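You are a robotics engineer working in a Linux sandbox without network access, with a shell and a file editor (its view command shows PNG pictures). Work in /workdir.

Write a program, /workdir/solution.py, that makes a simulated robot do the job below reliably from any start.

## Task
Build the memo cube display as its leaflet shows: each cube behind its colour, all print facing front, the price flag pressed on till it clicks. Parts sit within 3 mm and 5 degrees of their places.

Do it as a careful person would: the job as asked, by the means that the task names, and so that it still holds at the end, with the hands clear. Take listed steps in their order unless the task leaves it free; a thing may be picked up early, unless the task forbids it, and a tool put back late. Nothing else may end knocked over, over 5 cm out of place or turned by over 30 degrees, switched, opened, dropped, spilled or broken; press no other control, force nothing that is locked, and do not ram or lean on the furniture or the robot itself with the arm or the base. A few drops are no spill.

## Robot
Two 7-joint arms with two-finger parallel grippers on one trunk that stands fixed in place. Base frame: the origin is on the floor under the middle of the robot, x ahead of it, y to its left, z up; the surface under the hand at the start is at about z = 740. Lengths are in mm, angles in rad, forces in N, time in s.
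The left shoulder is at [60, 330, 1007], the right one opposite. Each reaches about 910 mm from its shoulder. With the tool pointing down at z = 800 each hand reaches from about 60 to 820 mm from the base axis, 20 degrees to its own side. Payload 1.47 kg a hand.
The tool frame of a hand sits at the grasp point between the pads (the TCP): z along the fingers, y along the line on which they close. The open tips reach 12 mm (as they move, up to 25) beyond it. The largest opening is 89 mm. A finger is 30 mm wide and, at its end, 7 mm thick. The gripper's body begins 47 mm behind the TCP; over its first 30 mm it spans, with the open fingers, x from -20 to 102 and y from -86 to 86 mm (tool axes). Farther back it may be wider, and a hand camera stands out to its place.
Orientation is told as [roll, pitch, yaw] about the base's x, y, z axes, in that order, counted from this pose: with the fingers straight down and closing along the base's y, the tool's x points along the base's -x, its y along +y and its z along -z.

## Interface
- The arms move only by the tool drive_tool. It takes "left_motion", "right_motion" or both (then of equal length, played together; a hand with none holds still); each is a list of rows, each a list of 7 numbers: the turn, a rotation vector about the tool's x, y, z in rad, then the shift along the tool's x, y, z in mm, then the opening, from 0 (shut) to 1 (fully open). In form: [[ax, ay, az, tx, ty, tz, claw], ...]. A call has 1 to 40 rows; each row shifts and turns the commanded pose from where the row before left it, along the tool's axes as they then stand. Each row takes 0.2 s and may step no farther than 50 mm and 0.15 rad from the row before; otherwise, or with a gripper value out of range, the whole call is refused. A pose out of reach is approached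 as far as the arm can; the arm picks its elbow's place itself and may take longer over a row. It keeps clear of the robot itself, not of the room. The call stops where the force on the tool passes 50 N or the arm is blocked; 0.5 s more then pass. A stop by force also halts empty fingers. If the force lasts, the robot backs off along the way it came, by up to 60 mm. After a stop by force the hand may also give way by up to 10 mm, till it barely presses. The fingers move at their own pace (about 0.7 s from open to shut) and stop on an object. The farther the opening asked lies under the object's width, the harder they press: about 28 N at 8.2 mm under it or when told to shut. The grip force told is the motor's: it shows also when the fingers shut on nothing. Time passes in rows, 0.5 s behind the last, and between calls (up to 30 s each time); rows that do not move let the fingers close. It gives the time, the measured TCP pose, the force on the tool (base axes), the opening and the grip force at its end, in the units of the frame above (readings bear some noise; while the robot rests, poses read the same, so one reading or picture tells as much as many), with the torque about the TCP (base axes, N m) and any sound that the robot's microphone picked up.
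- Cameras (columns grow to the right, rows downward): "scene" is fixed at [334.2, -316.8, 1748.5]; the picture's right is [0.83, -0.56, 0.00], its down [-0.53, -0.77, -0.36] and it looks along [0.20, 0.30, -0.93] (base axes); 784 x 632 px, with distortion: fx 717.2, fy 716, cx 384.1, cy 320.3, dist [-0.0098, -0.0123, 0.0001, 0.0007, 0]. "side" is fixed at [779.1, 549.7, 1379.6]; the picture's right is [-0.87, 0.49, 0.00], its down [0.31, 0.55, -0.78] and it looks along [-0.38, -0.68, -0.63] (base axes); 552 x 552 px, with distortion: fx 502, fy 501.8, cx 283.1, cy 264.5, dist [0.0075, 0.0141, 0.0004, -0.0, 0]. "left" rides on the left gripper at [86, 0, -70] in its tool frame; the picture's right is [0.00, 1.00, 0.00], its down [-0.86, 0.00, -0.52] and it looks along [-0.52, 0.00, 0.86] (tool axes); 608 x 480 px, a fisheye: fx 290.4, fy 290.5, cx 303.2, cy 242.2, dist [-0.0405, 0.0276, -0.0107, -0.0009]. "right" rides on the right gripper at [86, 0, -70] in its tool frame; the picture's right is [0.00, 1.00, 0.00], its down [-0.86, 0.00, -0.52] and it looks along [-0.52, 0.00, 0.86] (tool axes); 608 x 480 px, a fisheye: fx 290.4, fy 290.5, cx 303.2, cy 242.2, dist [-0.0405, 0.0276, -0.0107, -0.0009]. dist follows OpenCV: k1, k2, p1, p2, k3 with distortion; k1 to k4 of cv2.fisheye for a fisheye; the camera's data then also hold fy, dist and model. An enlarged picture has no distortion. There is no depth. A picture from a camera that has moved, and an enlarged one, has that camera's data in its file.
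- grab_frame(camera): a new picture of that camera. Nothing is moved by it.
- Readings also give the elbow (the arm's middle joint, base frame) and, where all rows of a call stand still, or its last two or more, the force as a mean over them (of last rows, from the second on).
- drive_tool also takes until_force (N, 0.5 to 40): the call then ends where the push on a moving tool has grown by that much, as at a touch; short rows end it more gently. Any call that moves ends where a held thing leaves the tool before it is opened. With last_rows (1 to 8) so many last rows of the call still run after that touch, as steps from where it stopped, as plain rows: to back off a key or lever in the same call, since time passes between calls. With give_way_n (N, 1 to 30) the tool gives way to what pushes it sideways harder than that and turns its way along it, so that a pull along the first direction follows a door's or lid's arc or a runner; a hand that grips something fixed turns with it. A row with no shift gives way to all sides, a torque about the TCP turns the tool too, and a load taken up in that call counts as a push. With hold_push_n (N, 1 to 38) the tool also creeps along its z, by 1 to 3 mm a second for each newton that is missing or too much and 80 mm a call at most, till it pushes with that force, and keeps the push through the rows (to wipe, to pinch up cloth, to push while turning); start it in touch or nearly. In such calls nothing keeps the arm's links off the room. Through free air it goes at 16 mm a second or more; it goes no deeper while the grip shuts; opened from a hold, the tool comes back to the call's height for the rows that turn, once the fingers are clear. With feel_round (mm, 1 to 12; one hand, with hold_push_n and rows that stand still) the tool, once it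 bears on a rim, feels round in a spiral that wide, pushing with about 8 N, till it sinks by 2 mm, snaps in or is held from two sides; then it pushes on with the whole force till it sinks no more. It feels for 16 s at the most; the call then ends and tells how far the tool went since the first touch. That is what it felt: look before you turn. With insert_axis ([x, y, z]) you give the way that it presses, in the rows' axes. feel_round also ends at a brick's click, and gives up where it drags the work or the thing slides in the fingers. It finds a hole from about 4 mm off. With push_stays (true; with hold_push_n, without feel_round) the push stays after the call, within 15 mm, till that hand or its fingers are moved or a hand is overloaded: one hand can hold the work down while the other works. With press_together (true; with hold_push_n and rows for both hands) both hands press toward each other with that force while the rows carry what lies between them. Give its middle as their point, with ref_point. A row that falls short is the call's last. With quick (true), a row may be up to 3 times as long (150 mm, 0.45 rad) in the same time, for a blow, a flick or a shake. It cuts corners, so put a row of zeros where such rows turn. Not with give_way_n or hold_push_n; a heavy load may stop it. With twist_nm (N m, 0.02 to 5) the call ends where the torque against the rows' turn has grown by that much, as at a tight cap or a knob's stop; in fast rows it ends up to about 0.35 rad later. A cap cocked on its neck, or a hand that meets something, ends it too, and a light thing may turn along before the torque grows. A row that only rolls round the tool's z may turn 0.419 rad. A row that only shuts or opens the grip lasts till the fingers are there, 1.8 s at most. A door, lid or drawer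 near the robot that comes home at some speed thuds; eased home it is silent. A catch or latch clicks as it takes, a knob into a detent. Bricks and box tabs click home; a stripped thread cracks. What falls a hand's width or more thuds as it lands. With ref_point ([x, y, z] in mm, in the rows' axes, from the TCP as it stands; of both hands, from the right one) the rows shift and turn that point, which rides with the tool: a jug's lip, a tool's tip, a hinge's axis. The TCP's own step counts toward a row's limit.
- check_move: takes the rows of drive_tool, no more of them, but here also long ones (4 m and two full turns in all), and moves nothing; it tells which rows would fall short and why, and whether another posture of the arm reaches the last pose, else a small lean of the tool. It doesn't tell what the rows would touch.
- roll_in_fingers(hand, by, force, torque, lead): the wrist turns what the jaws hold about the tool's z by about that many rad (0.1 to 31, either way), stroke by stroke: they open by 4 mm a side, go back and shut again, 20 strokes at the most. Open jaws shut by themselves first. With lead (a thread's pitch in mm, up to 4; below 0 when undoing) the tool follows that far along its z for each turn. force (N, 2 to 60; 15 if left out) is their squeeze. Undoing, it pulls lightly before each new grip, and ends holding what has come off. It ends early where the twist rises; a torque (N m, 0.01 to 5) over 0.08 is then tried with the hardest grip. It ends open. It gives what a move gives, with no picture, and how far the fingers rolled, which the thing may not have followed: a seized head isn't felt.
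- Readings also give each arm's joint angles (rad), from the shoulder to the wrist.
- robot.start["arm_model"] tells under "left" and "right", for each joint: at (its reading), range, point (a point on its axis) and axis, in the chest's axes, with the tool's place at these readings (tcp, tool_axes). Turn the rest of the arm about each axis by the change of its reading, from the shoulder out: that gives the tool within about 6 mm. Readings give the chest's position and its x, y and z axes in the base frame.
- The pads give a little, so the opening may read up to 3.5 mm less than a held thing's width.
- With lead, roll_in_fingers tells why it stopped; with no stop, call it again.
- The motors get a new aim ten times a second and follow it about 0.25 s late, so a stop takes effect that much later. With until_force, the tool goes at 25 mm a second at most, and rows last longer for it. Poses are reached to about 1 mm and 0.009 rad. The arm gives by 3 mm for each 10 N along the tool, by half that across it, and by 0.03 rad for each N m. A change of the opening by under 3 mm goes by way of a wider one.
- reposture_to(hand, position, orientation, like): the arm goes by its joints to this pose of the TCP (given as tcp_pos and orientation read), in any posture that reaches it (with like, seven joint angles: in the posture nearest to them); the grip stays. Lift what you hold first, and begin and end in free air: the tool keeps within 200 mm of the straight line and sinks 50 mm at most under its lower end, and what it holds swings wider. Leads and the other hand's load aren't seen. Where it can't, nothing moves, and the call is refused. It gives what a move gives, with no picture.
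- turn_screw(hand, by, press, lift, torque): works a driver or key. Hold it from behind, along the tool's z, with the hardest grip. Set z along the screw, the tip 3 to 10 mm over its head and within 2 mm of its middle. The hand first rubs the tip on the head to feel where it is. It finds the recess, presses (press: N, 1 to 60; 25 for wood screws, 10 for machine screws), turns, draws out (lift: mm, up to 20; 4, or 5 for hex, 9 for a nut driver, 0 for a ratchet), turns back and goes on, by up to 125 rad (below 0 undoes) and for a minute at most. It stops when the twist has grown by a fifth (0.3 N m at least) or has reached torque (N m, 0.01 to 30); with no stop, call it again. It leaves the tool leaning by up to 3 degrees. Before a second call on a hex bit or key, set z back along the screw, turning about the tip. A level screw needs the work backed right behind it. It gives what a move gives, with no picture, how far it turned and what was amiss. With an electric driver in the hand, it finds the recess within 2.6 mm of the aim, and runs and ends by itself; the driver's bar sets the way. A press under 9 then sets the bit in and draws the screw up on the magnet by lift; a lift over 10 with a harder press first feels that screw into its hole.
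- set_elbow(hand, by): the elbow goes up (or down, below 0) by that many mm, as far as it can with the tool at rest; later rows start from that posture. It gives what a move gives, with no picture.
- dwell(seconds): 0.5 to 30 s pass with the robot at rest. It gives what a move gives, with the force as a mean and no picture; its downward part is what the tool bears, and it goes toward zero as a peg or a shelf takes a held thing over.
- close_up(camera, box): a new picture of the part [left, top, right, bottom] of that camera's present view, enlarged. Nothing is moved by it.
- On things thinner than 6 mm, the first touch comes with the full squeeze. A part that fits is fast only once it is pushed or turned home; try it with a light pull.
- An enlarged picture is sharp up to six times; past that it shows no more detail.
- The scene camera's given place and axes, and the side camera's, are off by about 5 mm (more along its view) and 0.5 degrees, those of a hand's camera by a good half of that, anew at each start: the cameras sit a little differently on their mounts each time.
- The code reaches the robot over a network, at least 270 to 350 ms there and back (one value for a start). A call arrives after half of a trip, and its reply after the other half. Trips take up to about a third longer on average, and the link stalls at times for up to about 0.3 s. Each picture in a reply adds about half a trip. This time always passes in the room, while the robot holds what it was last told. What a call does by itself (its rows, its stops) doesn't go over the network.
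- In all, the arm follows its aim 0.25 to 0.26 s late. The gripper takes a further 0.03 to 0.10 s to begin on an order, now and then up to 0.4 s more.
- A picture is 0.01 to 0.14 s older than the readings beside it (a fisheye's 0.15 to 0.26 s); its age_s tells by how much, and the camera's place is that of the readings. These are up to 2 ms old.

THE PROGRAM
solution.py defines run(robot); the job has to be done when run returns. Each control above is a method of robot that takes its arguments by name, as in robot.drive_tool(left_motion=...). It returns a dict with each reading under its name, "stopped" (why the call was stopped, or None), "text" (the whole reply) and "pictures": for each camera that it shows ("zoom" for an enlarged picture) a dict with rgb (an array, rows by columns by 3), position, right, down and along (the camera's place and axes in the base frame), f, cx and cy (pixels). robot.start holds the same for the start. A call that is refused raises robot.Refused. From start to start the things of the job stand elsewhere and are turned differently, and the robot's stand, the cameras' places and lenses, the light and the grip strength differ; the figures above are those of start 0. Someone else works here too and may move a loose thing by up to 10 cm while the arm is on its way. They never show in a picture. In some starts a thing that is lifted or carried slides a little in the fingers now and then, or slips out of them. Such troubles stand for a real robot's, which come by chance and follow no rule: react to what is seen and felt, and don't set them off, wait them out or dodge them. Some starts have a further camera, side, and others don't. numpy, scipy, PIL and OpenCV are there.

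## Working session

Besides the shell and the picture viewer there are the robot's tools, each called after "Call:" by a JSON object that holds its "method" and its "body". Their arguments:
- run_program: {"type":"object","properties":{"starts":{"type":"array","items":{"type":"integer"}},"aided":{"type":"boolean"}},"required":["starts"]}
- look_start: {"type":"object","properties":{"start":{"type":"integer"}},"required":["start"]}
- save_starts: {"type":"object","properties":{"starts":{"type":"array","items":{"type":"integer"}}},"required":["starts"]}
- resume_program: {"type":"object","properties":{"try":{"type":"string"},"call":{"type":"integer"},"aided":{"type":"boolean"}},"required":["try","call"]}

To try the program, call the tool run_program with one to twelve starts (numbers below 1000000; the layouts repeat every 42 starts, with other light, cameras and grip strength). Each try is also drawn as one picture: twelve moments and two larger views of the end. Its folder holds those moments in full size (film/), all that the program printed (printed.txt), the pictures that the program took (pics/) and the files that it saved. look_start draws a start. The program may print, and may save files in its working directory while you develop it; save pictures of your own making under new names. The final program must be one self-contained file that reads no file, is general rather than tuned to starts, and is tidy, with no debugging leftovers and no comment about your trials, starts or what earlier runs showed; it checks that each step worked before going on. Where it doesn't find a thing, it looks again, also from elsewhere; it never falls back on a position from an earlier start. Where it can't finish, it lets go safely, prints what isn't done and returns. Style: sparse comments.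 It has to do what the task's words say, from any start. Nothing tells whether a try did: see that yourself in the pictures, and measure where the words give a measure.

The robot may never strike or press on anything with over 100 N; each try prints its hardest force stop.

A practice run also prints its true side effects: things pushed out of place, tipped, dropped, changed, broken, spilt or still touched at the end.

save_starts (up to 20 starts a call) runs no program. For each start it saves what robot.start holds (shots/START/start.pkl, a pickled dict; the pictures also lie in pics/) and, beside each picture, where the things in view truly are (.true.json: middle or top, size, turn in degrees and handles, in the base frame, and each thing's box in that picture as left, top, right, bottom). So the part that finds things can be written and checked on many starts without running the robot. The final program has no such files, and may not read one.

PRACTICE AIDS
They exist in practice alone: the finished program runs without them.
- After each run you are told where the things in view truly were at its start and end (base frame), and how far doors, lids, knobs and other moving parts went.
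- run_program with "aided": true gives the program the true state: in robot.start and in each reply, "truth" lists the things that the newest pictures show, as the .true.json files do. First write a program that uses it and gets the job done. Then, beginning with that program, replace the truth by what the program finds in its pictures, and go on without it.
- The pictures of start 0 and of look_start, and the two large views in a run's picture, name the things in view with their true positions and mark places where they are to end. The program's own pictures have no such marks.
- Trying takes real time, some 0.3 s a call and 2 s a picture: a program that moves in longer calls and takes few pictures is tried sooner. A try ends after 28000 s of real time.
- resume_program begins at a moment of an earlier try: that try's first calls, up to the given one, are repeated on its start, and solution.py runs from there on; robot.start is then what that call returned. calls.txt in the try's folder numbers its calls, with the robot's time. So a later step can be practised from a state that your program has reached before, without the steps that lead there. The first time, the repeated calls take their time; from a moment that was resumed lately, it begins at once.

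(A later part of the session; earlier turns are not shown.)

```bash
cd /workdir && dev/lg 021_start27 200 | grep -vE "peck|facing|base |carry|post |  click" | cut -c1-230 | head -120
```

```text
[16] cal right [442.9 -11.7 739.6] [  0.23   0.23 164.73] 0.82 [ 2.5 -6.4 -1.1]
[28] cal left [442.3 -13.  740.4] [  0.1    0.16 164.89] 0.88 [ 0.5 -1.9 -1.6]
[44] ==== divider 61
[51] inspect divider 0.72 err [-0.8, 0.7, 0.4] -1 tilt 0
[53] options [((9.0), 'r', [11.0, -0.0, 44.0], (3.0)), ((10.0), 'l', [11.0, -0.0, 44.0], (3.0)), ((10.3), 'r', [7.0, -0.0, 43.0], (3.0))]
[55] check 0.97 [-0.57  0.76 -0.01] [ 0.09 -0.02  0.04]
[61] check 1.0 [-0.2   0.51 -0.35] [-0.15 -0.08  0.09]
[62] grip 2.9 24.6 [ 0.1 -0.3  0.9] [-0.95 -0.06 -0.39] [ 0.27 -0.04  0.05]
[64] DROPPED divider 18 21 [503.  -7. 847.]
[64] TROUBLE the divider was let go
[67] ==== divider 113
[74] hunt divider 1.03 err [-0.3, 1.2, -0.3] 125 tilt 90 89.0
[82] flips [(0.71), (0.69), (0.74), (0.87)]
[82] hunted 0.87 err [-0.2, 0.8, 0.7] 124 tilt 90 90.0
[83] options [((198.7), 'l', [-0.0, -17.0, 12.0], 70), ((202.9), 'r', [-0.0, -17.0, 12.0], 70), ((214.8), 'l', [-24.0, -23.0, 17.0], 33)]
[85] check 0.91 [0.21 0.82 0.23] [-0.11  0.24  0.11]
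[89] TROUBLE the left hand met something
[92] ==== divider 174
[99] inspect divider 0.82 err [-1.0, 0.3, 0.1] 0 tilt 0
[100] options [((6.2), 'r', [4.0, -0.0, 41.0], (3.0)), ((6.6), 'r', [7.0, -0.0, 43.0], (3.0)), ((7.2), 'l', [4.0, -0.0, 41.0], (3.0))]
[102] check 0.97 [-0.77  0.55 -0.02] [-0.28 -0.05  0.3 ]
[109] check 0.97 [ 0.83  0.61 -0.07] [-0.19 -0.1  -0.04]
[110] grip 2.9 24.5 [-0.5 -0.2  0.5] [-0.48 -0.06 -0.07] [-0.3   0.22  0.06]
[116] in hand 0.87 [ 0.12  0.39 -0.12] [-0.13  0.09  0.27] err [-0.0, -0.2, -1.0] 0 tilt 0
[128] placed 0.83 [-0.57  0.02  0.18] [ 0.43 -0.27 -0.26] err [-1.1, -0.3, -0.2] 0 tilt 0
[128] DONE divider
[128] ==== divider 229
[135] inspect divider 0.86 err [-0.4, -0.4, 0.3] -0 tilt 0
[137] options [((2.1), 'r', [0.0, 0.0, 39.0], (3.0)), ((4.9), 'r', [4.0, -0.0, 41.0], (3.0)), ((5.3), 'r', [-4.0, 0.0, 41.0], (3.0))]
[139] check 0.98 [ 0.15 -0.51 -0.15] [ 0.14 -0.03  0.62]
[145] check 0.99 [ 0.1   0.52 -0.07] [ 0.15 -0.04 -0.17]
[146] grip 2.8 25.0 [0.4 0.2 0.9] [ 1.48 -0.82 -1.35] [-0.1  -0.13 -0.14]
[153] in hand 0.86 [-0.04  0.58 -0.12] [-0.09  0.01  0.23] err [-0.7, 0.6, 0.0] -0 tilt 0
[165] placed 0.85 [-0.57  0.03  0.13] [ 0.29 -0.16 -0.47] err [-0.5, 0.2, 0.0] 0 tilt 0
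[165] DONE divider
[165] ==== divider 294
[172] inspect divider 0.4 err [223.0, -199.8, -0.6] -164 tilt 0
[178] hunt divider 1.03 err [-0.5, 0.5, 0.2] 123 tilt 90 89.0
[186] flips [(0.65), (0.67), (0.62), (0.76)]
[186] hunted 0.76 err [-0.4, 0.9, 0.9] 124 tilt 90 90.0
[187] options [((201.0), 'l', [-0.0, -17.0, 12.0], 70), ((204.2), 'r', [-0.0, -17.0, 12.0], 70), ((204.3), 'l', [-24.0, -23.0, 17.0], 33)]
[189] check 0.92 [0.91 0.92 0.3 ] [-0.2  -0.98 -0.06]
[194] TROUBLE the left hand met something
[197] ==== divider 374
[204] hunt divider 1.02 err [-0.4, 0.7, 0.3] 124 tilt 90 86.0
[212] flips [(0.7), (0.66), (0.77), (0.91)]
[212] hunted 0.91 err [0.0, 0.4, 1.0] 124 tilt 90 90.0
[213] options [((192.7), 'l', [-0.0, -17.0, 12.0], 70), ((196.8), 'r', [-0.0, -17.0, 12.0], 70), ((210.5), 'l', [-24.0, -23.0, 17.0], 33)]
[215] check 0.88 [-0.3   0.95  0.78] [-0.12  0.25  0.09]
[219] TROUBLE the left hand met something
[222] ==== divider 436
[229] hunt divider 1.02 err [-0.3, 1.1, -0.1] 123 tilt 90 87.0
[237] flips [(0.7), (0.68), (0.77), (0.93)]
[237] hunted 0.93 err [-0.1, 0.5, 1.1] 124 tilt 90 90.0
[238] options [((198.6), 'l', [-0.0, -17.0, 12.0], 70), ((202.8), 'r', [-0.0, -17.0, 12.0], 70), ((208.6), 'r', [-24.0, -23.0, 17.0], 33)]
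[240] check 0.88 [0.08 0.94 0.56] [-0.21 -0.01  0.01]
[245] TROUBLE the left hand met something
[248] ==== divider 497
[255] hunt divider 1.02 err [0.2, 0.6, -0.0] 124 tilt 90 89.0
[262] flips [(0.7), (0.7), (0.75), (0.89)]
[262] hunted 0.89 err [-0.0, 0.4, 1.2] 124 tilt 90 90.0
[263] options [((192.4), 'l', [-0.0, -17.0, 12.0], 70), ((196.5), 'r', [-0.0, -17.0, 12.0], 70), ((210.0), 'l', [-24.0, -23.0, 17.0], 33)]
[265] check 0.87 [-0.06  1.    0.38] [-0.14  0.21  0.04]
[270] TROUBLE the left hand met something
[273] SKIPPED divider
[273] ==== fence 559
[280] inspect fence 0.87 err [-0.6, 0.0, 0.4] 0 tilt 0
[280] patches (0, 1, 2, 3) [[0.16, 1.0, 0.59, 0.83], [0.78, 0.06, 0.36, 0.72], [0.29, 0.55, 0.14, 0.68], [0.77, 0.94, 0.79, 0.18]]
[281] options [((24.1), 'r', [-111.0, 0.0, 37.0], (3.0)), ((28.7), 'r', [-116.0, 0.0, 37.0], (3.0)), ((42.8), 'r', [-109.0, 0.0, 36.0], (3.0))]
[283] check 0.68 [-0.08 -0.45  0.  ] [ 0.    0.   -0.08]
[287] check 0.86 [ 0.16  0.57 -0.04] [ 0.01 -0.    0.  ]
[288] grip 3.1 24.7 [-0.4 -0.1  0.1] [-0.16 -0.85 -1.76] [-0.04  0.2   0.27]
[290] DROPPED fence 49 51 [541. -57. 927.]
[290] TROUBLE the fence was let go
[294] ==== fence 603
[300] hunt fence 0.39 err [-4.0, 285.2, -179.4] -62 tilt 16 169.0
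[308] flips [(0.25), (0.24), (0.23), (0.24)]
[308] hunted 0.25 err [480.7, 523.1, -249.8] 162 tilt 20 11.0
[308] hunt fence 0.38 err [483.0, 466.4, -245.1] -19 tilt 20 169.0
[314] flips [(0.23), (0.24), (0.25), (0.24)]
[314] hunted 0.25 err [483.4, 468.2, -243.2] -19 tilt 20 174.0
[337] inspect fence 0.0 err [-72.8, 140.6, -117.0] 177 tilt 24
[341] travel short right [ 461. -132.  945.] ((170.31216373341314), (3.0293145288613066)) 0.56 [ 0.08 -0.13  0.    2.13  0.    1.14 -3.06] stopped in row 1 (right hand): the held thing left the tool; 
[341] TROUBLE the right hand did not get to [ 461. -132.  945.]
[344] ==== fence 707
[350] hunt fence 0.43 err [323.0, 299.7, 33.4] 92 tilt 90 174.0
[356] flips [(0.32), (0.3), (0.3), (0.31)]
[356] hunted 0.32 err [324.6, 299.9, 26.3] 93 tilt 90 7.0
[356] hunt fence 0.43 err [325.2, 332.2, 32.7] -82 tilt 90 148.0
[364] flips [(0.23), (0.23), (0.21), (0.22)]
[364] hunted 0.23 err [325.6, 334.6, 32.1] 99 tilt 90 28.0
[399] inspect fence 0.24 err [-0.9, -8.2, 16.8] 179 tilt 90
[433] hunt fence 0.58 err [-0.8, 0.6, 0.3] 179 tilt 90 91.0
[439] flips [(0.79), (0.8), (0.95), (0.95)]
[439] hunted 0.95 err [-0.7, 0.4, 0.7] -1 tilt 90 90.0
[440] options [((7.0), 'r', [-28.0, -24.0, 12.0], 24), ((8.9), 'r', [28.0, -24.0, 12.0], 24), ((8.9), 'r', [-28.0, -24.0, 12.0], 24)]
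[442] check 0.94 [-0.34 -0.06 -0.13] [-0.   -0.16  0.03]
[447] touched [0.19 0.45 0.08] [-0.1   0.17  0.19] [-0.1  0.4 -0.3]
[449] check 0.99 [-0.66  0.08 -0.42] [-0.    0.1   0.01]
[450] grip 24.1 27.7 [-0.3  0.7  0.2] [ 0.48  0.32 -0.42] [-0.1   0.17  0.19]
[453] TROUBLE reposture_to was refused: it found no way there; nothing moved
[457]   sound heard: thud
[457] LOST fence [358. 276. 919.] 12.2 heard: thud | stopped in row 12 (right hand): the held thing left the tool; the commanded pose is now the measured one
[458] ==== fence 934
[466] hunt fence 0.72 err [0.3, -0.4, 0.2] -179 tilt 90 91.0
[473] flips [(0.74), (0.67), (0.72), (0.88)]
[473] hunted 0.88 err [-0.3, 0.0, 0.3] 0 tilt 90 89.0
[474] options [((9.1), 'l', [28.0, -24.0, 12.0], 24), ((9.1), 'l', [28.0, -24.0, 12.0], 24), ((10.1), 'r', [28.0, -24.0, 12.0], 24)]
[477] check 0.98 [-0.36 -0.07  0.07] [-0.01 -0.    0.  ]
[482] touched [0.54 0.71 0.6 ] [-0.1  -0.42 -0.22] [-0.3  0.6  2. ]
[484] check 0.96 [-0.24 -0.12  0.12] [-0.01  0.01 -0.07]
[485] grip 23.9 28.2 [ 0.9 -0.1  1.2] [0.4  0.37 0.11] [-0.27  0.04 -0.18]
[488]   sound heard: thud, thud
[488] reposture left ((68.70159305051807), (0.11516079159471623)) [ 1.91 -1.4  -1.38  2.42 -0.05  0.32 -2.84] [ 206.4  583.1 1067.1] heard: thud, thud | stopped (left hand): the held thing left the to
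[488] LOST fence [ 481.   45. 1082.] 12.1 heard: thud, thud | stopped (left hand): the held thing left the tool; the commanded pose is now the measured one
[488] TROUBLE the fence slipped out of the fingers
[493] SKIPPED fence
[493] ==== blue cube 1018
[500] inspect blue cube 0.87 err [-0.5, 0.2, -0.1] 0 tilt 0
[501] options [((3.0), 'l', [-3.0, 0.0, 52.0], (50.6)), ((4.4), 'l', [0.0, 0.0, 51.0], (50.6)), ((4.5), 'l', [-3.0, 0.0, 58.0], (50.6))]
```

```bash
cd /workdir && dev/lg 021_start27 260 | grep -vE "peck|facing|base |carry|post |  click" | cut -c1-260 | tail -n +121
```

```text
[504] check 1.0 [-0.26 -0.27  0.2 ] [-0.46  0.17  0.02]
[511] check 0.98 [-0.03  0.36 -0.28] [-0.01  0.48  0.07]
[512] grip 51.0 28.2 [ 0.3 -0.4 -0.4] [ 0.26 -0.57  0.72] [0.16 0.11 0.09]
[514]   sound heard: thud
[514] DROPPED blue cube 22 29 [484.   3. 933.]
[514] TROUBLE the blue cube was let go
[518] ==== blue cube 1067
[525] hunt blue cube 0.76 err [0.2, -1.1, -0.8] 179 tilt 0 88.0
[533] flips [(0.8), (0.8), (0.81), (0.8)]
[533] label [0.   0.24 0.01 0.   0.01 0.01] [ 0.02  1.   -0.02 -1.   -0.    0.  ]
[533] hunted 0.81 err [-0.6, -0.1, 0.5] -0 tilt 0 1.0
[534] options [((6.0), 'r', [3.0, -0.0, 52.0], (50.6)), ((6.7), 'r', [7.0, -0.0, 53.0], (50.6)), ((6.7), 'r', [7.0, 0.0, 53.0], (50.6))]
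[536] check 0.86 [ 0.04 -0.51 -0.88] [-0.79 -0.65 -0.09]
[541] check 0.9 [-0.33  0.37 -0.43] [-0.34  0.5   0.04]
[542] grip 51.3 27.4 [-0.6 -0.6 -0.2] [-0.7  -0.72 -0.53] [-0.09  0.01  0.3 ]
[546] in hand 0.98 [-0.45  0.49 -1.05] [-0.12 -0.32 -0.38] err [-0.3, -0.7, -1.2] 0 tilt 1
[559] placed 0.9 [ 0.84 -0.81 -0.22] [ 0.2  -0.71  0.02] err [-0.5, -0.3, -1.4] -0 tilt 0
[559] DONE blue cube
[559] ==== header 1145
[565] inspect header 0.23 err [-7.0, 25.8, 0.3] 16 tilt 4
[579] inspect header 0.62 err [-0.6, 0.6, 1.6] 1 tilt 4
[580] options [((0.1), 'r', [0.0, 0.0, 109.0], (3.0)), ((1.2), 'r', [0.0, 0.0, 109.0], (3.0)), ((3.1), 'r', [4.0, 0.0, 111.0], (3.0))]
[582] check 0.89 [2.69 0.33 0.03] [-0.    0.01 -0.32]
[589] check 0.88 [-1.87 -0.36 -0.04] [ 0.   -0.   -0.02]
[590] grip 2.8 24.8 [ 0.1 -0.2  0. ] [ 0.65 -0.55  0.25] [-0.04 -0.07 -0.1 ]
[592]   sound heard: thud
[592] DROPPED header 10 15 [430. -53. 987.]
[592] TROUBLE the header was let go
[595] ==== header 1204
[602] hunt header 0.99 err [-1.4, -0.7, -2.0] -1 tilt 67 67.0
[608] flips [(0.71), (0.7), (0.78), (0.88)]
[608] hunted 0.88 err [-0.6, -0.2, 0.3] -0 tilt 67 67.0
[609] options [((245.6), 'r', [65.0, 24.0, 132.0], 20), ((246.6), 'l', [65.0, 24.0, 132.0], 20)]
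[611] check 0.65 [-0.17 -0.16  0.17] [0.02 0.05 0.05]
[615] TROUBLE the right hand met something
[618] ==== header 1260
[625] hunt header 0.97 err [-1.2, -0.1, -1.7] -1 tilt 67 67.0
[631] flips [(0.69), (0.67), (0.77), (0.85)]
[631] hunted 0.85 err [-0.6, -0.3, 0.1] -0 tilt 67 67.0
[632] options [((249.8), 'r', [65.0, 24.0, 132.0], 20), ((250.8), 'l', [65.0, 24.0, 132.0], 20)]
[634] check 0.75 [ 0.01 -0.48  0.22] [ 0.06 -0.02  0.26]
[639] TROUBLE the right hand met something
[642] ==== header 1317
[649] hunt header 0.96 err [-0.6, -0.4, -2.0] -0 tilt 67 68.0
[655] flips [(0.7), (0.69), (0.78), (0.87)]
[655] hunted 0.87 err [-0.6, -0.3, 0.4] -0 tilt 67 67.0
[656] options [((244.9), 'r', [65.0, 24.0, 132.0], 20), ((245.9), 'l', [65.0, 24.0, 132.0], 20)]
[658] check 0.65 [-0.25 -0.13 -0.06] [ 0.04 -0.01 -0.04]
[664] TROUBLE the right hand met something
[667] SKIPPED header
[667] ==== flag 1376
[674] inspect flag 0.14 err [15.8, 25.2, 0.1] 180 tilt 0
[726] hunt flag 0.66 err [-0.7, 0.4, 1.3] -179 tilt 0 2.0
[732] flips [(0.21), (0.21), (0.94), (0.94)]
[732] hunted 0.94 err [-0.7, -0.1, 0.3] 0 tilt 0 0.0
[733] options [((191.5), 'r', [-11.0, 0.0, 50.0], (2.4)), ((192.5), 'l', [-11.0, 0.0, 50.0], (2.4)), ((198.3), 'r', [11.0, -0.0, 50.0], (2.4))]
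[735] check 0.97 [ 0.22  0.57 -0.24] [-0.11  0.31 -0.13]
[740] check 0.99 [ 0.27  0.34 -0.41] [-0.24  0.17 -0.09]
[741] grip 2.6 24.4 [-0.1  0.8 -0.4] [-0.19 -0.75  2.36] [-0.1   0.11  0.2 ]
[743] DROPPED flag 10 34 [ 414. -126.  935.]
[743] TROUBLE the flag was let go
[746] ==== flag 1554
[753] hunt flag 0.67 err [-2.8, 0.6, -0.5] -2 tilt 100 98.0
[759] flips [(0.11), (0.12), (0.86), (0.86)]
[759] hunted 0.86 err [-0.7, 0.4, -0.3] -0 tilt 100 99.0
[760] options [((0.5), 'r', [-0.0, 19.0, -1.0], 32), ((1.5), 'l', [-0.0, 19.0, -1.0], 32)]
[762] check 0.99 [-0.26 -0.63 -0.01] [-0.14  0.38 -0.1 ]
[767] check 0.96 [-0.41 -0.4   0.12] [-0.08  0.06 -0.06]
[768] grip 32.0 27.9 [ 0.3 -0.2  0.4] [-0.96  0.16 -0.34] [-0.28 -0.1  -0.13]
[771] TROUBLE reposture_to was refused: it found no way there; nothing moved
[779] ==== flag 1625
[786] hunt flag 0.87 err [-1.1, -0.6, -1.9] -179 tilt 100 100.0
[793] flips [(0.12), (0.11), (0.94), (0.94)]
[793] hunted 0.94 err [-0.9, 0.3, -0.8] -1 tilt 100 99.0
[794] options [((1093.9), 'l', [-0.0, 19.0, -1.0], 32), ((1094.9), 'r', [-0.0, 19.0, -1.0], 32)]
[796] check 1.0 [0.85 0.28 0.12] [ 0.05 -0.86  0.33]
[803] check 0.0 [0. 0. 0.] [-0.  0.  0.]
[803] TROUBLE the flag has moved
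[806] ==== flag 1682
[813] hunt flag 0.85 err [-0.7, -0.4, -1.8] 180 tilt 100 100.0
[820] flips [(0.13), (0.12), (0.91), (0.91)]
[820] hunted 0.91 err [-0.9, 0.2, -0.6] -1 tilt 100 99.0
[821] options [((1078.2), 'l', [-0.0, 19.0, -1.0], 32), ((1079.2), 'r', [-0.0, 19.0, -1.0], 32)]
[823] check 1.0 [0.56 0.19 0.15] [ 0.05 -0.26  0.16]
[829] check 0.0 [0. 0. 0.] [-0. -0.  0.]
[829] TROUBLE the flag has moved
[833] SKIPPED flag
```

```bash
cd /workdir && dev/lg 021_start32 260 | grep -vE "peck|facing|\] base |carry|post |  click|check|inspect|patches" | cut -c1-260
```

```text
[6] spot base 0.73 err [-0.4, 5.4, 0.8] 0 tilt 0
[17] cal right [409.2 -39.2 739.9] [  -0.09    0.01 -164.73] 0.91 [ 2.7 -1.9 -2.1]
[31] cal left [409.8 -40.6 739.8] [  -0.11    0.09 -164.7 ] 0.95 [ 0.4 -0.4  2.7]
[44] ==== divider 69
[52] options [((0.0), 'r', [0.0, 0.0, 39.0], (3.0)), ((0.0), 'r', [0.0, 0.0, 39.0], (3.0)), ((1.0), 'l', [0.0, 0.0, 39.0], (3.0))]
[62] grip 3.0 24.7 [ 0.5  0.1 -0.8] [0.48 1.02 0.65] [ 0.04 -0.14 -0.1 ]
[69] in hand 0.82 [-0.85  0.39  0.34] [0.12 0.65 0.03] err [-0.2, -0.1, 0.7] 0 tilt 0
[82] placed 0.73 [ 0.24 -0.38  0.04] [-0.25 -0.04 -0.15] err [-0.5, -0.5, 0.3] 0 tilt 0
[82] DONE divider
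[82] ==== divider 144
[91] options [((1.0), 'r', [0.0, 0.0, 39.0], (3.0)), ((3.4), 'l', [0.0, 0.0, 39.0], (3.0)), ((4.0), 'r', [4.0, -0.0, 41.0], (3.0))]
[101] grip 2.9 24.8 [-0.1  0.1  0. ] [ 0.42 -0.06 -0.5 ] [0.1  0.03 0.08]
[108] in hand 0.85 [-0.26  0.26  0.11] [0.15 0.12 0.06] err [0.3, -0.1, -0.1] -0 tilt 0
[120] placed 0.83 [-0.77 -0.08 -0.04] [ 0.35 -0.   -0.05] err [-0.9, -0.3, 0.4] 0 tilt 0
[120] DONE divider
[120] ==== divider 218
[128] options [((0.0), 'l', [0.0, 0.0, 39.0], (3.0)), ((2.5), 'r', [0.0, 0.0, 39.0], (3.0)), ((2.5), 'r', [0.0, 0.0, 39.0], (3.0))]
[136] grip 2.7 24.9 [-0.2  0.2  0. ] [-0.65  0.93  0.35] [ 0.07 -0.1   0.02]
[138] DROPPED divider 2 16 [605.  67. 919.]
[138] TROUBLE the divider was let go
[142] ==== divider 258
[149] hunt divider 0.85 err [-1.0, 1.1, -2.3] 59 tilt 90 89.0
[155] flips [(0.79), (0.91), (0.71), (0.69)]
[155] hunted 0.91 err [-0.7, 0.2, 1.3] -121 tilt 90 89.0
[156] options [((0.0), 'l', [-0.0, 17.0, 12.0], 70), ((1.7), 'r', [-0.0, 17.0, 12.0], 70), ((12.8), 'l', [-24.0, 23.0, 17.0], 33)]
[164] grip 70.0 27.6 [-0.6  0.6 -0.1] [-0.84 -0.04  4.53] [-0.21  0.17  0.06]
[167] TROUBLE reposture_to was refused: it found no way there; nothing moved
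[175] ==== divider 340
[182] hunt divider 0.89 err [-0.5, 0.4, 0.2] -29 tilt 90 85.0
[188] flips [(0.62), (0.61), (0.67), (0.85)]
[188] hunted 0.85 err [-0.3, 0.2, 0.4] -30 tilt 90 90.0
[189] options [((0.3), 'r', [-0.0, 17.0, 12.0], 70), ((1.3), 'l', [-0.0, 17.0, 12.0], 70), ((9.5), 'r', [-24.0, 23.0, 17.0], 33)]
[195] touched [-0.43 -1.17  1.31] [ 0.25 -0.03  0.25] [-0.6  0.8  1.2]
[198] grip 69.3 28.0 [-0.2 -1.3  3.7] [ 0.45 -1.03 -1.89] [ 0.31 -0.03  0.36]
[201] reposture right ((0.6919132647097239), (0.0008219605444033201)) [-1.16  0.98  1.69  2.4   1.19  0.52  0.81] [ 201.8 -528.7 1171.4] 
[201] options [((1.0), 'l', [0.0, 0.0, 39.0], (3.0)), ((1.8), 'l', [0.0, 0.0, 39.0], (3.0)), ((4.0), 'l', [4.0, 0.0, 41.0], (3.0))]
[206] shown 0.97 [0.15 1.25 0.02] [ 0.53  0.01 -0.23] err [-0.5, -0.2, -0.0] -0 tilt 0
[214] grip 3.4 25.1 [-0.7 -0.3  0.5] [0.52 0.3  0.2 ] [ 0.14 -0.07  0.16]
[218] reposture right ((0.5010421572315326), (0.002907135215682489)) [ 0.01 -0.14  0.45  1.91  0.06  1.36  2.36] [  66.9 -305.  1305.3] 
[225] in hand 0.86 [-0.37  0.38 -0.53] [0.36 0.11 0.13] err [-0.5, -0.4, -0.0] 0 tilt 0
[237] placed 0.85 [-0.61 -0.22 -0.16] [-0.4   0.07 -0.19] err [0.0, -0.3, 0.1] 0 tilt 0
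[237] DONE divider
[237] ==== fence 466
[246] options [((7.0), 'r', [109.0, 0.0, 36.0], (3.0)), ((8.0), 'r', [111.0, 0.0, 35.0], (3.0)), ((8.1), 'r', [111.0, 0.0, 37.0], (3.0))]
[255] grip 2.5 25.2 [-0.2 -0.7  0.4] [0.09 0.55 0.28] [ 0.08 -0.23  0.03]
[257]   sound heard: thud
[257] DROPPED fence 9 14 [297. -37. 926.]
[257] TROUBLE the fence was let go
[261] ==== fence 510
[269] hunt fence 0.72 err [-2.1, -0.4, 1.2] -180 tilt 90 79.0
[275] flips [(0.79), (0.79), (0.98), (0.98)]
[275] hunted 0.98 err [-0.8, -0.1, 0.6] 0 tilt 90 88.0
[276] options [((7.3), 'r', [28.0, 24.0, 12.0], 24), ((7.5), 'r', [-28.0, 24.0, 12.0], 24), ((8.3), 'l', [28.0, 24.0, 12.0], 24)]
[282] touched [ 0.31 -1.32 -0.04] [-0.12  0.24 -0.33] [0.4 0.2 0.4]
[285] grip 24.0 28.2 [ 0.2 -0.3 -0.9] [ 0.4  -1.3  -0.44] [-0.01 -0.17 -0.31]
[288] reposture right ((0.36685608599947944), (0.000626674597185691)) [-0.1   0.03  0.34  2.37  1.74  1.4  -0.85] [ 121.6 -317.6 1299.8] 
[288] options [((1.0), 'l', [-28.0, 0.0, 39.0], (3.0)), ((1.0), 'l', [-28.0, 0.0, 39.0], (3.0)), ((5.0), 'l', [101.0, 0.0, 38.0], (3.0))]
[293] shown 0.7 [ 0.24 -0.04 -0.28] [ 1.98 -0.27 -0.21] err [0.3, -0.5, -0.4] -0 tilt 2
[301] grip 3.1 25.1 [ 0.7  1.3 -0.1] [ 0.53  0.17 -0.88] [-0.04  0.19 -0.25]
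[305] reposture right ((0.7303030335178083), (0.004474016146546496)) [ 0.05 -0.13  0.41  1.91  0.06  1.36  0.11] [  67.  -309.8 1305.6] 
[312] in hand 0.64 [-0.3  -0.32  0.44] [-0.1  -0.01  0.1 ] err [-0.6, 0.4, 0.1] 0 tilt 0
[323] in hand 0.61 [ 0.31  0.07 -0.09] [-0.08 -0.14 -0.07] err [-0.4, 0.0, -0.2] 0 tilt 1
[323] ends [[-112.1, -0.1, 13.1], [113.8, 0.2, 18.5]]
[327] press -0.7 [-0.9  1.   3.4]
[330] placed 0.75 [-0.53 -1.08  0.07] [-2.28  0.02  0.01] err [-0.5, 0.5, 0.3] 0 tilt 0
[330] DONE fence
[330] ==== blue cube 639
[338] options [((20.6), 'l', [-7.0, 0.0, 53.0], (50.6)), ((22.6), 'l', [-7.0, 0.0, 59.0], (50.6)), ((23.4), 'l', [-7.0, 0.0, 64.0], (50.6))]
[349] grip 50.9 28.1 [0.3 1.4 0.1] [-0.26 -0.46  0.93] [-0.04 -0.11  0.24]
[351] DROPPED blue cube 18 35 [489.  69. 868.]
[351] TROUBLE the blue cube was let go
[355] ==== blue cube 694
[362] hunt blue cube 0.53 err [0.1, 0.3, 1.2] 179 tilt 0 94.0
[368] flips [(0.7), (0.7), (0.7), (0.7)]
[368] label [0.01 0.   0.01 0.43 0.01 0.  ] [ 0.01 -1.   -0.01  1.   -0.01  0.01]
[368] hunted 0.7 err [-0.1, 0.3, -0.3] 0 tilt 0 1.0
[369] options [((3.5), 'l', [-3.0, 0.0, 52.0], (50.6)), ((4.5), 'r', [-3.0, 0.0, 52.0], (50.6)), ((4.9), 'l', [-3.0, 0.0, 58.0], (50.6))]
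[377] grip 50.6 27.9 [ 0.4  0.5 -0.3] [-0.21  0.62  0.34] [-0.15  0.11 -0.2 ]
[381] in hand 0.99 [-0.25  0.03  0.27] [-0.    0.19  0.05] err [-0.9, 0.0, 0.1] -0 tilt 0
[391] placed 0.93 [-0.86  0.27 -0.28] [-0.11  1.45 -0.09] err [-0.5, 0.6, -0.5] 0 tilt 0
[391] DONE blue cube
[391] ==== header 774
[400] options [((0.0), 'r', [0.0, 0.0, 109.0], (3.0)), ((3.0), 'r', [4.0, 0.0, 111.0], (3.0)), ((3.0), 'r', [-4.0, 0.0, 111.0], (3.0))]
[407] grip 2.8 25.2 [0.1 0.6 0.3] [ 0.57  0.12 -0.47] [0.03 0.21 0.05]
[409] DROPPED header 3 12 [ 519. -261.  929.]
[409] TROUBLE the header was let go
[412] ==== header 815
[418] hunt header 0.95 err [-1.6, -0.1, 0.1] 0 tilt 90 90.0
[424] flips [(0.74), (0.74), (0.84), (0.95)]
[424] hunted 0.95 err [-1.0, -0.5, 0.5] -0 tilt 90 90.0
[425] options [((6.2), 'r', [65.0, 24.0, 132.0], 20), ((7.2), 'l', [65.0, 24.0, 132.0], 20)]
[430] touched [ 0.16  0.58 -0.21] [0.19 0.06 0.01] [-0.5  0.3  0.6]
[433] grip 19.9 28.1 [-0.2 -0.3  2.2] [ 0.16  0.49 -0.51] [0.19 0.06 0.01]
[436] reposture right ((0.3840613216814734), (0.003672915626488819)) [-1.16  0.98  1.68  2.39  1.18  0.52  0.81] [ 205.  -531.2 1176.9] 
[436] options [((7.0), 'l', [-7.0, 0.0, 113.0], (3.0)), ((7.0), 'l', [-7.0, 0.0, 113.0], (3.0)), ((11.0), 'l', [-30.0, 0.0, 109.0], (3.0))]
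[441] shown 0.97 [ 0.14  0.15 -0.38] [-0.2   0.16  0.15] err [-0.6, 0.6, -0.5] 0 tilt 0
[449] grip 2.7 24.8 [ 0.5 -0.2  0. ] [-0.32  0.04 -0.59] [ 0.01 -0.03 -0.01]
[453] reposture right ((0.6645778185119362), (0.0034085281640401943)) [ 0.12 -0.13  0.34  1.91  0.05  1.36  2.06] [  68.4 -308.3 1303.3] 
[459] in hand 0.79 [-0.05 -0.    0.48] [-0. -0.  0.] err [-0.5, -0.2, -0.3] -0 tilt 0
[472] placed 0.78 [ 0.57  0.24 -0.08] [1.64 0.02 0.  ] err [-0.8, 0.2, -0.0] 0 tilt 2
[472] DONE header
[472] ==== flag 945
[491] options [((0.3), 'r', [0.0, 0.0, 45.0], (2.4)), ((1.0), 'l', [0.0, 0.0, 45.0], (2.4)), ((3.0), 'r', [4.0, -0.0, 47.0], (2.4))]
[499] grip 2.6 24.7 [-0.2  0.2 -0.6] [0.44 0.18 0.87] [0.29 0.   0.16]
[501]   sound heard: thud
[501] DROPPED flag 13 35 [ 473. -102.  940.]
[501] TROUBLE the flag was let go
[504] ==== flag 1009
[510] hunt flag 0.48 err [-1.0, -1.3, 0.9] -179 tilt 0 4.0
[516] flips [(0.22), (0.22), (0.93), (0.93)]
[516] hunted 0.93 err [0.0, -0.4, 0.0] 0 tilt 0 0.0
[517] options [((252.9), 'r', [4.0, -0.0, 47.0], (2.4)), ((253.9), 'l', [4.0, -0.0, 47.0], (2.4)), ((265.5), 'r', [11.0, -0.0, 50.0], (2.4))]
[525] TROUBLE the right hand met something
[528] ==== flag 1060
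[535] hunt flag 0.47 err [-0.3, -0.8, -0.3] 180 tilt 0 2.0
[541] flips [(0.23), (0.25), (0.92), (0.93)]
[541] hunted 0.93 err [-0.2, -0.4, -0.2] 0 tilt 0 0.0
[542] options [((264.8), 'r', [4.0, -0.0, 47.0], (2.4)), ((265.8), 'l', [4.0, -0.0, 47.0], (2.4)), ((275.4), 'l', [7.0, 0.0, 49.0], (2.4))]
[550] TROUBLE the right hand met something
[553] ==== flag 1115
[560] hunt flag 0.49 err [0.3, -1.0, -1.3] -179 tilt 0 1.0
[566] flips [(0.21), (0.2), (0.86), (0.86)]
[566] hunted 0.86 err [-0.2, -0.2, 0.3] -0 tilt 0 0.0
[567] options [((270.4), 'r', [11.0, -0.0, 50.0], (2.4)), ((271.4), 'l', [11.0, -0.0, 50.0], (2.4)), ((271.7), 'r', [4.0, -0.0, 47.0], (2.4))]
[570] TROUBLE the right hand met something
[573] SKIPPED flag
```

```bash
cd /workdir && F='peck|facing|\] base |carry|post |  click|check|inspect|patches|flips|cal |spot base|in hand'; dev/lg 021_start28 240 | grep -vE "$F" | sed -n '/DROPPED/,$p' | cut -c1-200; echo ======; dev/lg 021_start3 240 | grep -vE "$F" | sed -n '/DROPPED/,$p' | cut -c1-200
```

```text
[98] DROPPED divider 11 33 [525.  -4. 854.]
[98] TROUBLE the divider was let go
[101] ==== divider 201
[108] hunt divider 0.97 err [0.4, -0.1, -0.9] -61 tilt 90 90.0
[114] hunted 0.83 err [-0.3, 0.4, 1.6] 119 tilt 90 90.0
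[115] options [((5.3), 'r', [-24.0, -23.0, 17.0], 33), ((10.0), 'l', [-24.0, -23.0, 17.0], 33), ((181.7), 'r', [-0.0, -17.0, 12.0], 70)]
[123] grip 32.7 26.0 [ 0.3 -1.   4.5] [-0.28 -0.35  0.84] [-0.21 -0.28  0.02]
[126] reposture right ((0.986153197753841), (0.0042272200526192755)) [-1.11  1.55  1.64  2.5  -0.06  0.19 -3.02] [ 237.4 -570.  1016.9] 
[126] options [((13.2), 'l', [12.0, 0.0, 39.0], (3.0)), ((13.6), 'l', [12.0, 0.0, 39.0], (3.0)), ((14.2), 'l', [16.0, 0.0, 41.0], (3.0))]
[131] shown 0.89 [-0.14  1.18  0.19] [-0.31  0.27 -0.85] err [0.4, 0.6, 0.5] 0 tilt 0
[140] grip 2.6 22.7 [-0.6 -1.   0.1] [-0.39  0.17  0.91] [-0.17  0.28 -0.33]
[144] reposture right ((0.6133235236370894), (0.005396600568192387)) [ 0.06 -0.14  0.4   1.92  0.06  1.35 -2.12] [  62.5 -310.6 1304.5] 
[162] placed 0.88 [-0.86 -0.22  0.18] [-0.65 -0.04  0.11] err [0.0, -0.0, 0.5] -0 tilt 0
[162] DONE divider
[162] ==== divider 332
[170] options [((0.0), 'r', [0.0, 0.0, 39.0], (3.0)), ((3.0), 'r', [4.0, -0.0, 41.0], (3.0)), ((3.0), 'r', [4.0, 0.0, 41.0], (3.0))]
[179] grip 2.9 23.1 [0.2 0.5 0.6] [ 0.57 -0.08 -0.4 ] [ 0.23 -0.14 -0.32]
[199] placed 0.86 [0.03 0.43 0.05] [0.62 0.07 0.02] err [-0.1, -0.2, 0.4] -0 tilt 0
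[199] DONE divider
[199] ==== fence 406
[208] options [((7.1), 'r', [109.0, 0.0, 36.0], (3.0)), ((8.1), 'l', [109.0, 0.0, 36.0], (3.0)), ((8.1), 'r', [111.0, 0.0, 35.0], (3.0))]
[216] grip 2.9 23.1 [ 0.1 -0.6  0.5] [-0.93  0.12 -0.47] [-0.05 -0.14  0.08]
[218]   sound heard: thud
[218] DROPPED fence 3 14 [ 540. -136.  921.]
[218] TROUBLE the fence was let go
[221] ==== fence 450
[228] hunt fence 0.57 err [-1.3, 2.3, 3.2] -1 tilt 0 175.0
[234] hunted 0.58 err [-2.8, 4.0, 1.3] 0 tilt 0 9.0
[235] options [((8.6), 'r', [106.0, 0.0, 37.0], (3.0)), ((9.5), 'r', [109.0, 0.0, 37.0], (3.0)), ((9.6), 'l', [106.0, 0.0, 37.0], (3.0))]
[243] grip 3.2 23.2 [ 0.   0.3 -0.6] [-0.79  0.46 -0.65] [0.15 0.02 0.18]
[261] ends [[-112.6, 0.4, 13.3], [113.3, 0.5, 18.1]]
[265] press -0.9 [-0.4 -0.1  3.8]
[268] placed 0.86 [-0.68  0.87  0.54] [ 1.71 -0.08 -0.1 ] err [-0.5, -1.3, 1.1] -0 tilt 0
[268] DONE fence
[268] ==== blue cube 545
[276] options [((1.1), 'l', [0.0, 0.0, 51.0], (50.6)), ((1.7), 'l', [0.0, 0.0, 57.0], (50.6)), ((2.8), 'l', [0.0, 0.0, 62.0], (50.6))]
[288] grip 51.1 26.1 [ 0.  -1.2  0.7] [ 0.24 -0.59 -0.28] [-0.17  0.29  0.13]
[290] DROPPED blue cube 6 31 [533.  78. 865.]
[290] TROUBLE the blue cube was let go
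[293] ==== blue cube 606
[300] hunt blue cube 0.63 err [-2.2, -0.1, 1.2] -88 tilt 0 87.0
[306] label [0.01 0.   0.   0.48 0.01 0.02] [ 0. -1. -0.  1.  0. -0.]
[306] hunted 0.83 err [-0.5, -0.2, 1.6] -1 tilt 0 0.0
[307] options [((6.6), 'l', [3.0, -0.0, 63.0], (50.6)), ((7.6), 'r', [3.0, -0.0, 63.0], (50.6)), ((8.0), 'l', [3.0, -0.0, 58.0], (50.6))]
[315] grip 50.9 25.8 [ 0.3  0.1 -0.1] [-0.11  0.48 -0.  ] [ 0.02 -0.11  0.15]
[331] placed 0.84 [ 0.18  0.2  -1.14] [-0.02 -0.46  0.42] err [0.1, -0.2, -1.3] 0 tilt 0
[331] DONE blue cube
[331] ==== header 688
[340] options [((0.1), 'r', [0.0, 0.0, 109.0], (3.0)), ((0.1), 'r', [0.0, 0.0, 109.0], (3.0)), ((3.1), 'r', [4.0, 0.0, 111.0], (3.0))]
[348] grip 2.6 23.2 [ 0.6  1.1 -0.4] [-0.83  0.89  0.43] [-0.08 -0.05  0.02]
[351] DROPPED header 5 13 [ 504. -175.  926.]
[351] TROUBLE the header was let go
[354] ==== header 739
[361] hunt header 0.85 err [-0.1, 1.2, -1.5] 0 tilt 75 75.0
[367] hunted 0.83 err [-0.3, 0.4, 0.0] 0 tilt 75 75.0
[368] options [((21.2), 'r', [65.0, 24.0, 132.0], 20), ((25.0), 'l', [65.0, 24.0, 132.0], 20)]
[378] grip 20.3 25.5 [ 0.  -0.4  1.4] [-0.52  0.19  2.6 ] [-0.13 -0.23  0.25]
[381] reposture right ((0.7365447233129263), (0.002412918037787809)) [-1.16  0.97  1.68  2.39  1.19  0.53  0.81] [ 204.7 -527.  1178. ] 
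[381] options [((7.0), 'l', [-7.0, 0.0, 113.0], (3.0)), ((7.6), 'l', [-7.0, 0.0, 113.0], (3.0)), ((11.0), 'l', [-30.0, 0.0, 109.0], (3.0))]
[386] shown 0.97 [-0.37 -1.29 -1.03] [0.01 0.42 0.15] err [-0.1, 0.2, 0.0] 0 tilt 0
[394] grip 2.9 23.1 [-0.9 -0.5  0.8] [-0.99  0.31 -0.41] [-0.08 -0.12  0.19]
[398] reposture right ((1.2055409953310128), (0.003188238617630774)) [ 0.2  -0.13  0.28  1.91  0.04  1.36  2.42] [  66.3 -315.3 1303.1] 
[416] placed 0.95 [-0.34 -0.23  0.06] [ 0.05  0.   -0.06] err [0.1, 0.2, 0.7] -0 tilt 0
[416] DONE header
[416] ==== flag 874
[471] hunt flag 0.63 err [-17.6, -6.6, 24.0] -177 tilt 100 12.0
[477] hunted 0.52 err [-17.0, -7.8, 26.4] 1 tilt 100 10.0
[478] options [((0.7), 'r', [0.0, 0.0, 45.0], (2.4)), ((1.2), 'r', [0.0, 0.0, 45.0], (2.4)), ((3.7), 'r', [-4.0, 0.0, 47.0], (2.4))]
[485] TROUBLE the flag has moved
[488] ==== flag 1019
[535] hunt flag 0.53 err [0.1, 0.1, -1.9] -3 tilt 100 98.0
[541] hunted 0.8 err [-0.7, 0.8, 0.1] 1 tilt 100 100.0
[542] options [((172.2), 'l', [-0.0, -19.0, -1.0], 32), ((172.4), 'r', [-0.0, -19.0, -1.0], 32)]
[546] TROUBLE the left hand met something
[549] ==== flag 1143
[595] hunt flag 0.49 err [-18.1, -9.8, 25.1] -177 tilt 100 7.0
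[601] hunted 0.53 err [-17.0, -7.7, 26.9] 1 tilt 100 10.0
[602] options [((39.8), 'r', [11.0, -0.0, 50.0], (2.4)), ((53.4), 'r', [11.0, 0.0, 50.0], (2.4)), ((53.5), 'r', [7.0, -0.0, 49.0], (2.4))]
[609] TROUBLE the flag has moved
[612] ==== flag 1267
[658] hunt flag 0.57 err [-19.0, -8.8, 24.0] 180 tilt 100 7.0
[664] hunted 0.53 err [-17.2, -7.4, 26.3] 1 tilt 100 10.0
[665] options [((23.2), 'r', [11.0, -0.0, 50.0], (2.4)), ((27.2), 'r', [0.0, 0.0, 45.0], (2.4)), ((29.5), 'r', [-4.0, 0.0, 47.0], (2.4))]
[673] TROUBLE the flag has moved
[676] SKIPPED flag
======
[96] DROPPED divider 22 39 [500. -92. 853.]
[96] TROUBLE the divider was let go
[99] ==== divider 186
[106] hunt divider 0.61 err [-1.7, -0.9, 0.3] 40 tilt 90 91.0
[112] hunted 0.97 err [0.9, 0.4, 0.0] 24 tilt 90 90.0
[113] options []
[113] TROUBLE no hand can take the divider
[116] ==== divider 226
[126] options [((0.0), 'r', [0.0, 0.0, 39.0], (3.0)), ((0.0), 'r', [0.0, 0.0, 39.0], (3.0)), ((1.0), 'l', [0.0, 0.0, 39.0], (3.0))]
[136] grip 2.7 25.2 [ 0.5 -0.2 -0.5] [ 0.64 -0.85 -0.19] [-0.35 -0.27 -0.09]
[155] placed 0.92 [-0.94 -0.54  0.14] [-0.45  0.13 -0.07] err [-0.1, 0.6, 0.5] -0 tilt 0
[155] DONE divider
[155] ==== divider 287
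[163] hunt divider 0.62 err [-0.4, -0.1, -0.8] -11 tilt 90 92.0
[169] hunted 0.96 err [0.7, 0.2, 0.1] -27 tilt 90 90.0
[170] options []
[170] TROUBLE no hand can take the divider
[174] ==== divider 335
[181] hunt divider 0.62 err [-1.8, -0.3, -1.3] 131 tilt 90 89.0
[187] hunted 0.96 err [0.8, 0.3, 0.1] 20 tilt 90 90.0
[188] options []
[188] TROUBLE no hand can take the divider
[191] ==== divider 376
[198] hunt divider 0.64 err [0.2, -0.2, -0.3] -5 tilt 90 93.0
[204] hunted 0.96 err [0.9, 0.5, 0.5] 41 tilt 90 90.0
[205] options []
[205] TROUBLE no hand can take the divider
[208] ==== divider 416
[215] hunt divider 0.64 err [-1.4, -0.6, 0.1] 151 tilt 90 89.0
[221] hunted 0.95 err [0.8, 0.3, -0.3] 38 tilt 90 90.0
[222] options []
[222] TROUBLE no hand can take the divider
[225] SKIPPED divider
[225] ==== fence 457
[233] options [((9.1), 'r', [109.0, 0.0, 36.0], (3.0)), ((10.1), 'r', [111.0, 0.0, 37.0], (3.0)), ((10.2), 'r', [111.0, 0.0, 35.0], (3.0))]
[244] grip 2.7 25.6 [-0.8 -0.1  0.4] [ 0.83 -0.47 -0.5 ] [ 0.03 -0.21  0.22]
[246]   sound heard: thud
[246] DROPPED fence 7 35 [ 451. -385.  920.]
[246] TROUBLE the fence was let go
[249] ==== fence 503
[256] hunt fence 0.68 err [0.8, 0.3, 1.3] -0 tilt 90 92.0
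[262] hunted 0.98 err [0.3, -0.1, 0.7] -0 tilt 90 89.0
[263] options [((6.4), 'r', [-28.0, -24.0, 12.0], 24), ((6.5), 'r', [28.0, -24.0, 12.0], 24), ((10.1), 'r', [28.0, -24.0, 12.0], 24)]
[266] TROUBLE the right hand met something
[269] ==== fence 553
[276] hunt fence 0.68 err [1.4, 0.1, -0.3] -0 tilt 90 92.0
[282] hunted 0.93 err [0.1, -0.0, 0.4] -0 tilt 90 89.0
[283] options [((7.8), 'r', [-28.0, -24.0, 12.0], 24), ((7.8), 'r', [28.0, -24.0, 12.0], 24), ((11.5), 'r', [28.0, -24.0, 12.0], 24)]
[286] TROUBLE the right hand met something
[289] ==== fence 601
[296] hunt fence 0.66 err [0.8, 0.2, 1.5] 0 tilt 90 86.0
[302] hunted 0.83 err [0.3, -0.2, 0.3] -0 tilt 90 89.0
[303] options [((8.0), 'r', [-28.0, -24.0, 12.0], 24), ((8.3), 'r', [28.0, -24.0, 12.0], 24), ((11.8), 'r', [-28.0, -24.0, 12.0], 24)]
[306] TROUBLE the right hand met something
[309] SKIPPED fence
[309] ==== blue cube 650
[317] options [((1.6), 'r', [0.0, 0.0, 51.0], (50.6)), ((2.6), 'l', [0.0, 0.0, 51.0], (50.6)), ((3.0), 'r', [3.0, -0.0, 52.0], (50.6))]
[327] grip 51.0 27.8 [ 0.1  1.2 -0.3] [ 0.44  0.16 -0.39] [ 0.29 -0.   -0.04]
[329]   sound heard: thud
[329] DROPPED blue cube 4 19 [542.  26. 929.]
[329] TROUBLE the blue cube was let go
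[332] ==== blue cube 696
[339] hunt blue cube 0.55 err [0.1, 0.7, -1.2] 0 tilt 90 89.0
[347] label [0.23 0.01 0.01 0.   0.01 0.  ] [-0.  1.  0. -1. -0.  0.]
[347] hunted 0.91 err [-0.2, -0.3, 1.0] 0 tilt 90 90.0
[348] options [((2.0), 'l', [-0.0, -23.0, 21.0], (50.6)), ((3.0), 'r', [-0.0, -23.0, 21.0], (50.6)), ((4.3), 'l', [-0.0, -33.0, 21.0], (50.6))]
[348] options [((2.0), 'l', [-0.0, -23.0, 21.0], (50.6)), ((3.0), 'r', [-0.0, -23.0, 21.0], (50.6)), ((4.3), 'l', [-0.0, -33.0, 21.0], (50.6))]
[351] relay [510.  15. 740.]
[361] grip 50.8 28.1 [0.5 0.7 0.2] [-0.44  0.11 -0.36] [0.03 0.08 0.16]
[364] TROUBLE reposture_to was refused: it found no way there; nothing moved
[372] ==== blue cube 783
[379] hunt blue cube 0.63 err [0.8, 0.7, -0.1] 178 tilt 67 67.0
[385] label [0.51 0.01 0.   0.   0.   0.01] [ 0.41  0.91 -0.41 -0.91  0.   -0.  ]
[385] hunted 0.82 err [0.3, -0.0, -0.1] -0 tilt 67 66.0
[386] options [((25.0), 'r', [-0.0, -33.0, 21.0], (50.6)), ((26.0), 'l', [-0.0, -33.0, 21.0], (50.6)), ((31.1), 'r', [-0.0, -23.0, 21.0], (50.6))]
[386] options [((25.0), 'r', [-0.0, -33.0, 21.0], (50.6)), ((26.0), 'l', [-0.0, -33.0, 21.0], (50.6)), ((31.1), 'r', [-0.0, -23.0, 21.0], (50.6))]
[389] relay [ 360. -270.  740.]
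[400] grip 50.7 28.2 [-0.4  0.1  0.1] [ 0.03  0.56 -0.07] [-0.33 -0.05 -0.16]
[403] TROUBLE reposture_to was refused: it found no way there; nothing moved
[412] ==== blue cube 866
[420] hunt blue cube 0.54 err [-8.0, -2.4, 12.0] -90 tilt 90 95.0
[426] label [0.01 0.02 0.   0.   0.01 0.04] [ 0.01  0.98 -0.01 -0.98  0.2  -0.2 ]
[426] hunted 0.37 err [-4.9, -1.0, 5.4] -90 tilt 90 90.0
[426] hunt blue cube 0.52 err [0.5, 0.1, 4.0] -180 tilt 90 90.0
[433] label [0.01 0.   0.37 0.01 0.01 0.  ] [-0.01 -1.    0.01  1.   -0.    0.  ]
[433] hunted 0.9 err [0.0, -0.2, 1.4] -0 tilt 90 90.0
[434] options [((0.0), 'l', [-0.0, -23.0, 21.0], (50.6)), ((1.0), 'r', [-0.0, -23.0, 21.0], (50.6)), ((2.5), 'l', [-0.0, -33.0, 21.0], (50.6))]
[434] options [((0.0), 'l', [-0.0, -23.0, 21.0], (50.6)), ((1.0), 'r', [-0.0, -23.0, 21.0], (50.6)), ((2.5), 'l', [-0.0, -33.0, 21.0], (50.6))]
[437] relay [510.  15. 740.]
[448] grip 51.0 27.5 [0.3 0.  0.5] [ 0.19 -0.21  0.54] [-0.22  0.21  0.03]
[451] TROUBLE reposture_to was refused: it found no way there; nothing moved
[459] SKIPPED blue cube
[459] ==== header 959
[467] options [((0.1), 'r', [0.0, 0.0, 109.0], (3.0)), ((0.1), 'r', [0.0, 0.0, 109.0], (3.0)), ((3.1), 'r', [4.0, 0.0, 111.0], (3.0))]
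[476] grip 2.9 24.9 [ 0.2 -0.7  0. ] [-0.47  0.05  0.69] [-0.07 -0.01  0.03]
[478]   sound heard: thud
[478] DROPPED header 4 26 [ 533. -392.  988.]
[478] TROUBLE the header was let go
[481] ==== header 1001
[487] hunt header 0.53 err [0.1, 0.2, 2.3] 0 tilt 1 2.0
[493] hunted 0.88 err [0.3, -0.1, 0.5] 0 tilt 1 1.0
[494] options [((0.0), 'r', [0.0, 0.0, 109.0], (3.0)), ((0.0), 'r', [0.0, 0.0, 109.0], (3.0)), ((3.0), 'r', [4.0, 0.0, 111.0], (3.0))]
[502] grip 2.9 24.8 [-0.5  0.2 -0.3] [-0.12 -0.54  0.17] [-0.11  0.08  0.18]
[522] placed 0.87 [-0.44 -0.42  0.01] [-0.14 -0.01  0.01] err [0.3, -0.3, 0.5] -0 tilt 0
[522] DONE header
[522] ==== flag 1084
[530] options [((0.0), 'r', [0.0, 0.0, 45.0], (2.4)), ((0.0), 'r', [0.0, 0.0, 45.0], (2.4)), ((3.0), 'r', [-4.0, 0.0, 47.0], (2.4))]
[537] grip 2.4 24.3 [ 0.1  0.1 -1. ] [ 0.94  0.14 -0.1 ] [-0.   -0.11 -0.17]
[539]   sound heard: thud
[539] DROPPED flag 5 19 [ 489. -215.  939.]
[539] TROUBLE the flag was let go
[542] ==== flag 1132
[549] hunt flag 0.59 err [3.6, -0.7, 3.0] 5 tilt 101 93.0
[555] hunted 0.83 err [0.7, -0.0, 0.4] 0 tilt 101 101.0
[556] options [((23.2), 'r', [-0.0, -19.0, -1.0], 32)]
[564] grip 31.9 27.5 [-0.4  0.1  0.3] [-0.57  0.57 -0.13] [-0.25  0.01 -0.06]
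[567] TROUBLE reposture_to was refused: it found no way there; nothing moved
[575] ==== flag 1205
[583] hunt flag 0.51 err [1.0, 27.3, 26.5] -179 tilt 100 16.0
[590] hunted 0.27 err [-4.5, 24.8, 24.5] 2 tilt 100 14.0
[590] hunt flag 0.51 err [-9.3, 17.1, 26.3] -3 tilt 100 16.0
[597] hunted 0.49 err [-3.2, 18.4, 27.1] 0 tilt 100 10.0
[605] hunt flag 0.06 err [32.0, -209.4, 99.4] -138 tilt 100 94.0
[666] hunt flag 0.0 err [6.1, -565.0, 39.9] 55 tilt 100 90.0
[666] TROUBLE the flag was not found
[669] SKIPPED flag
```

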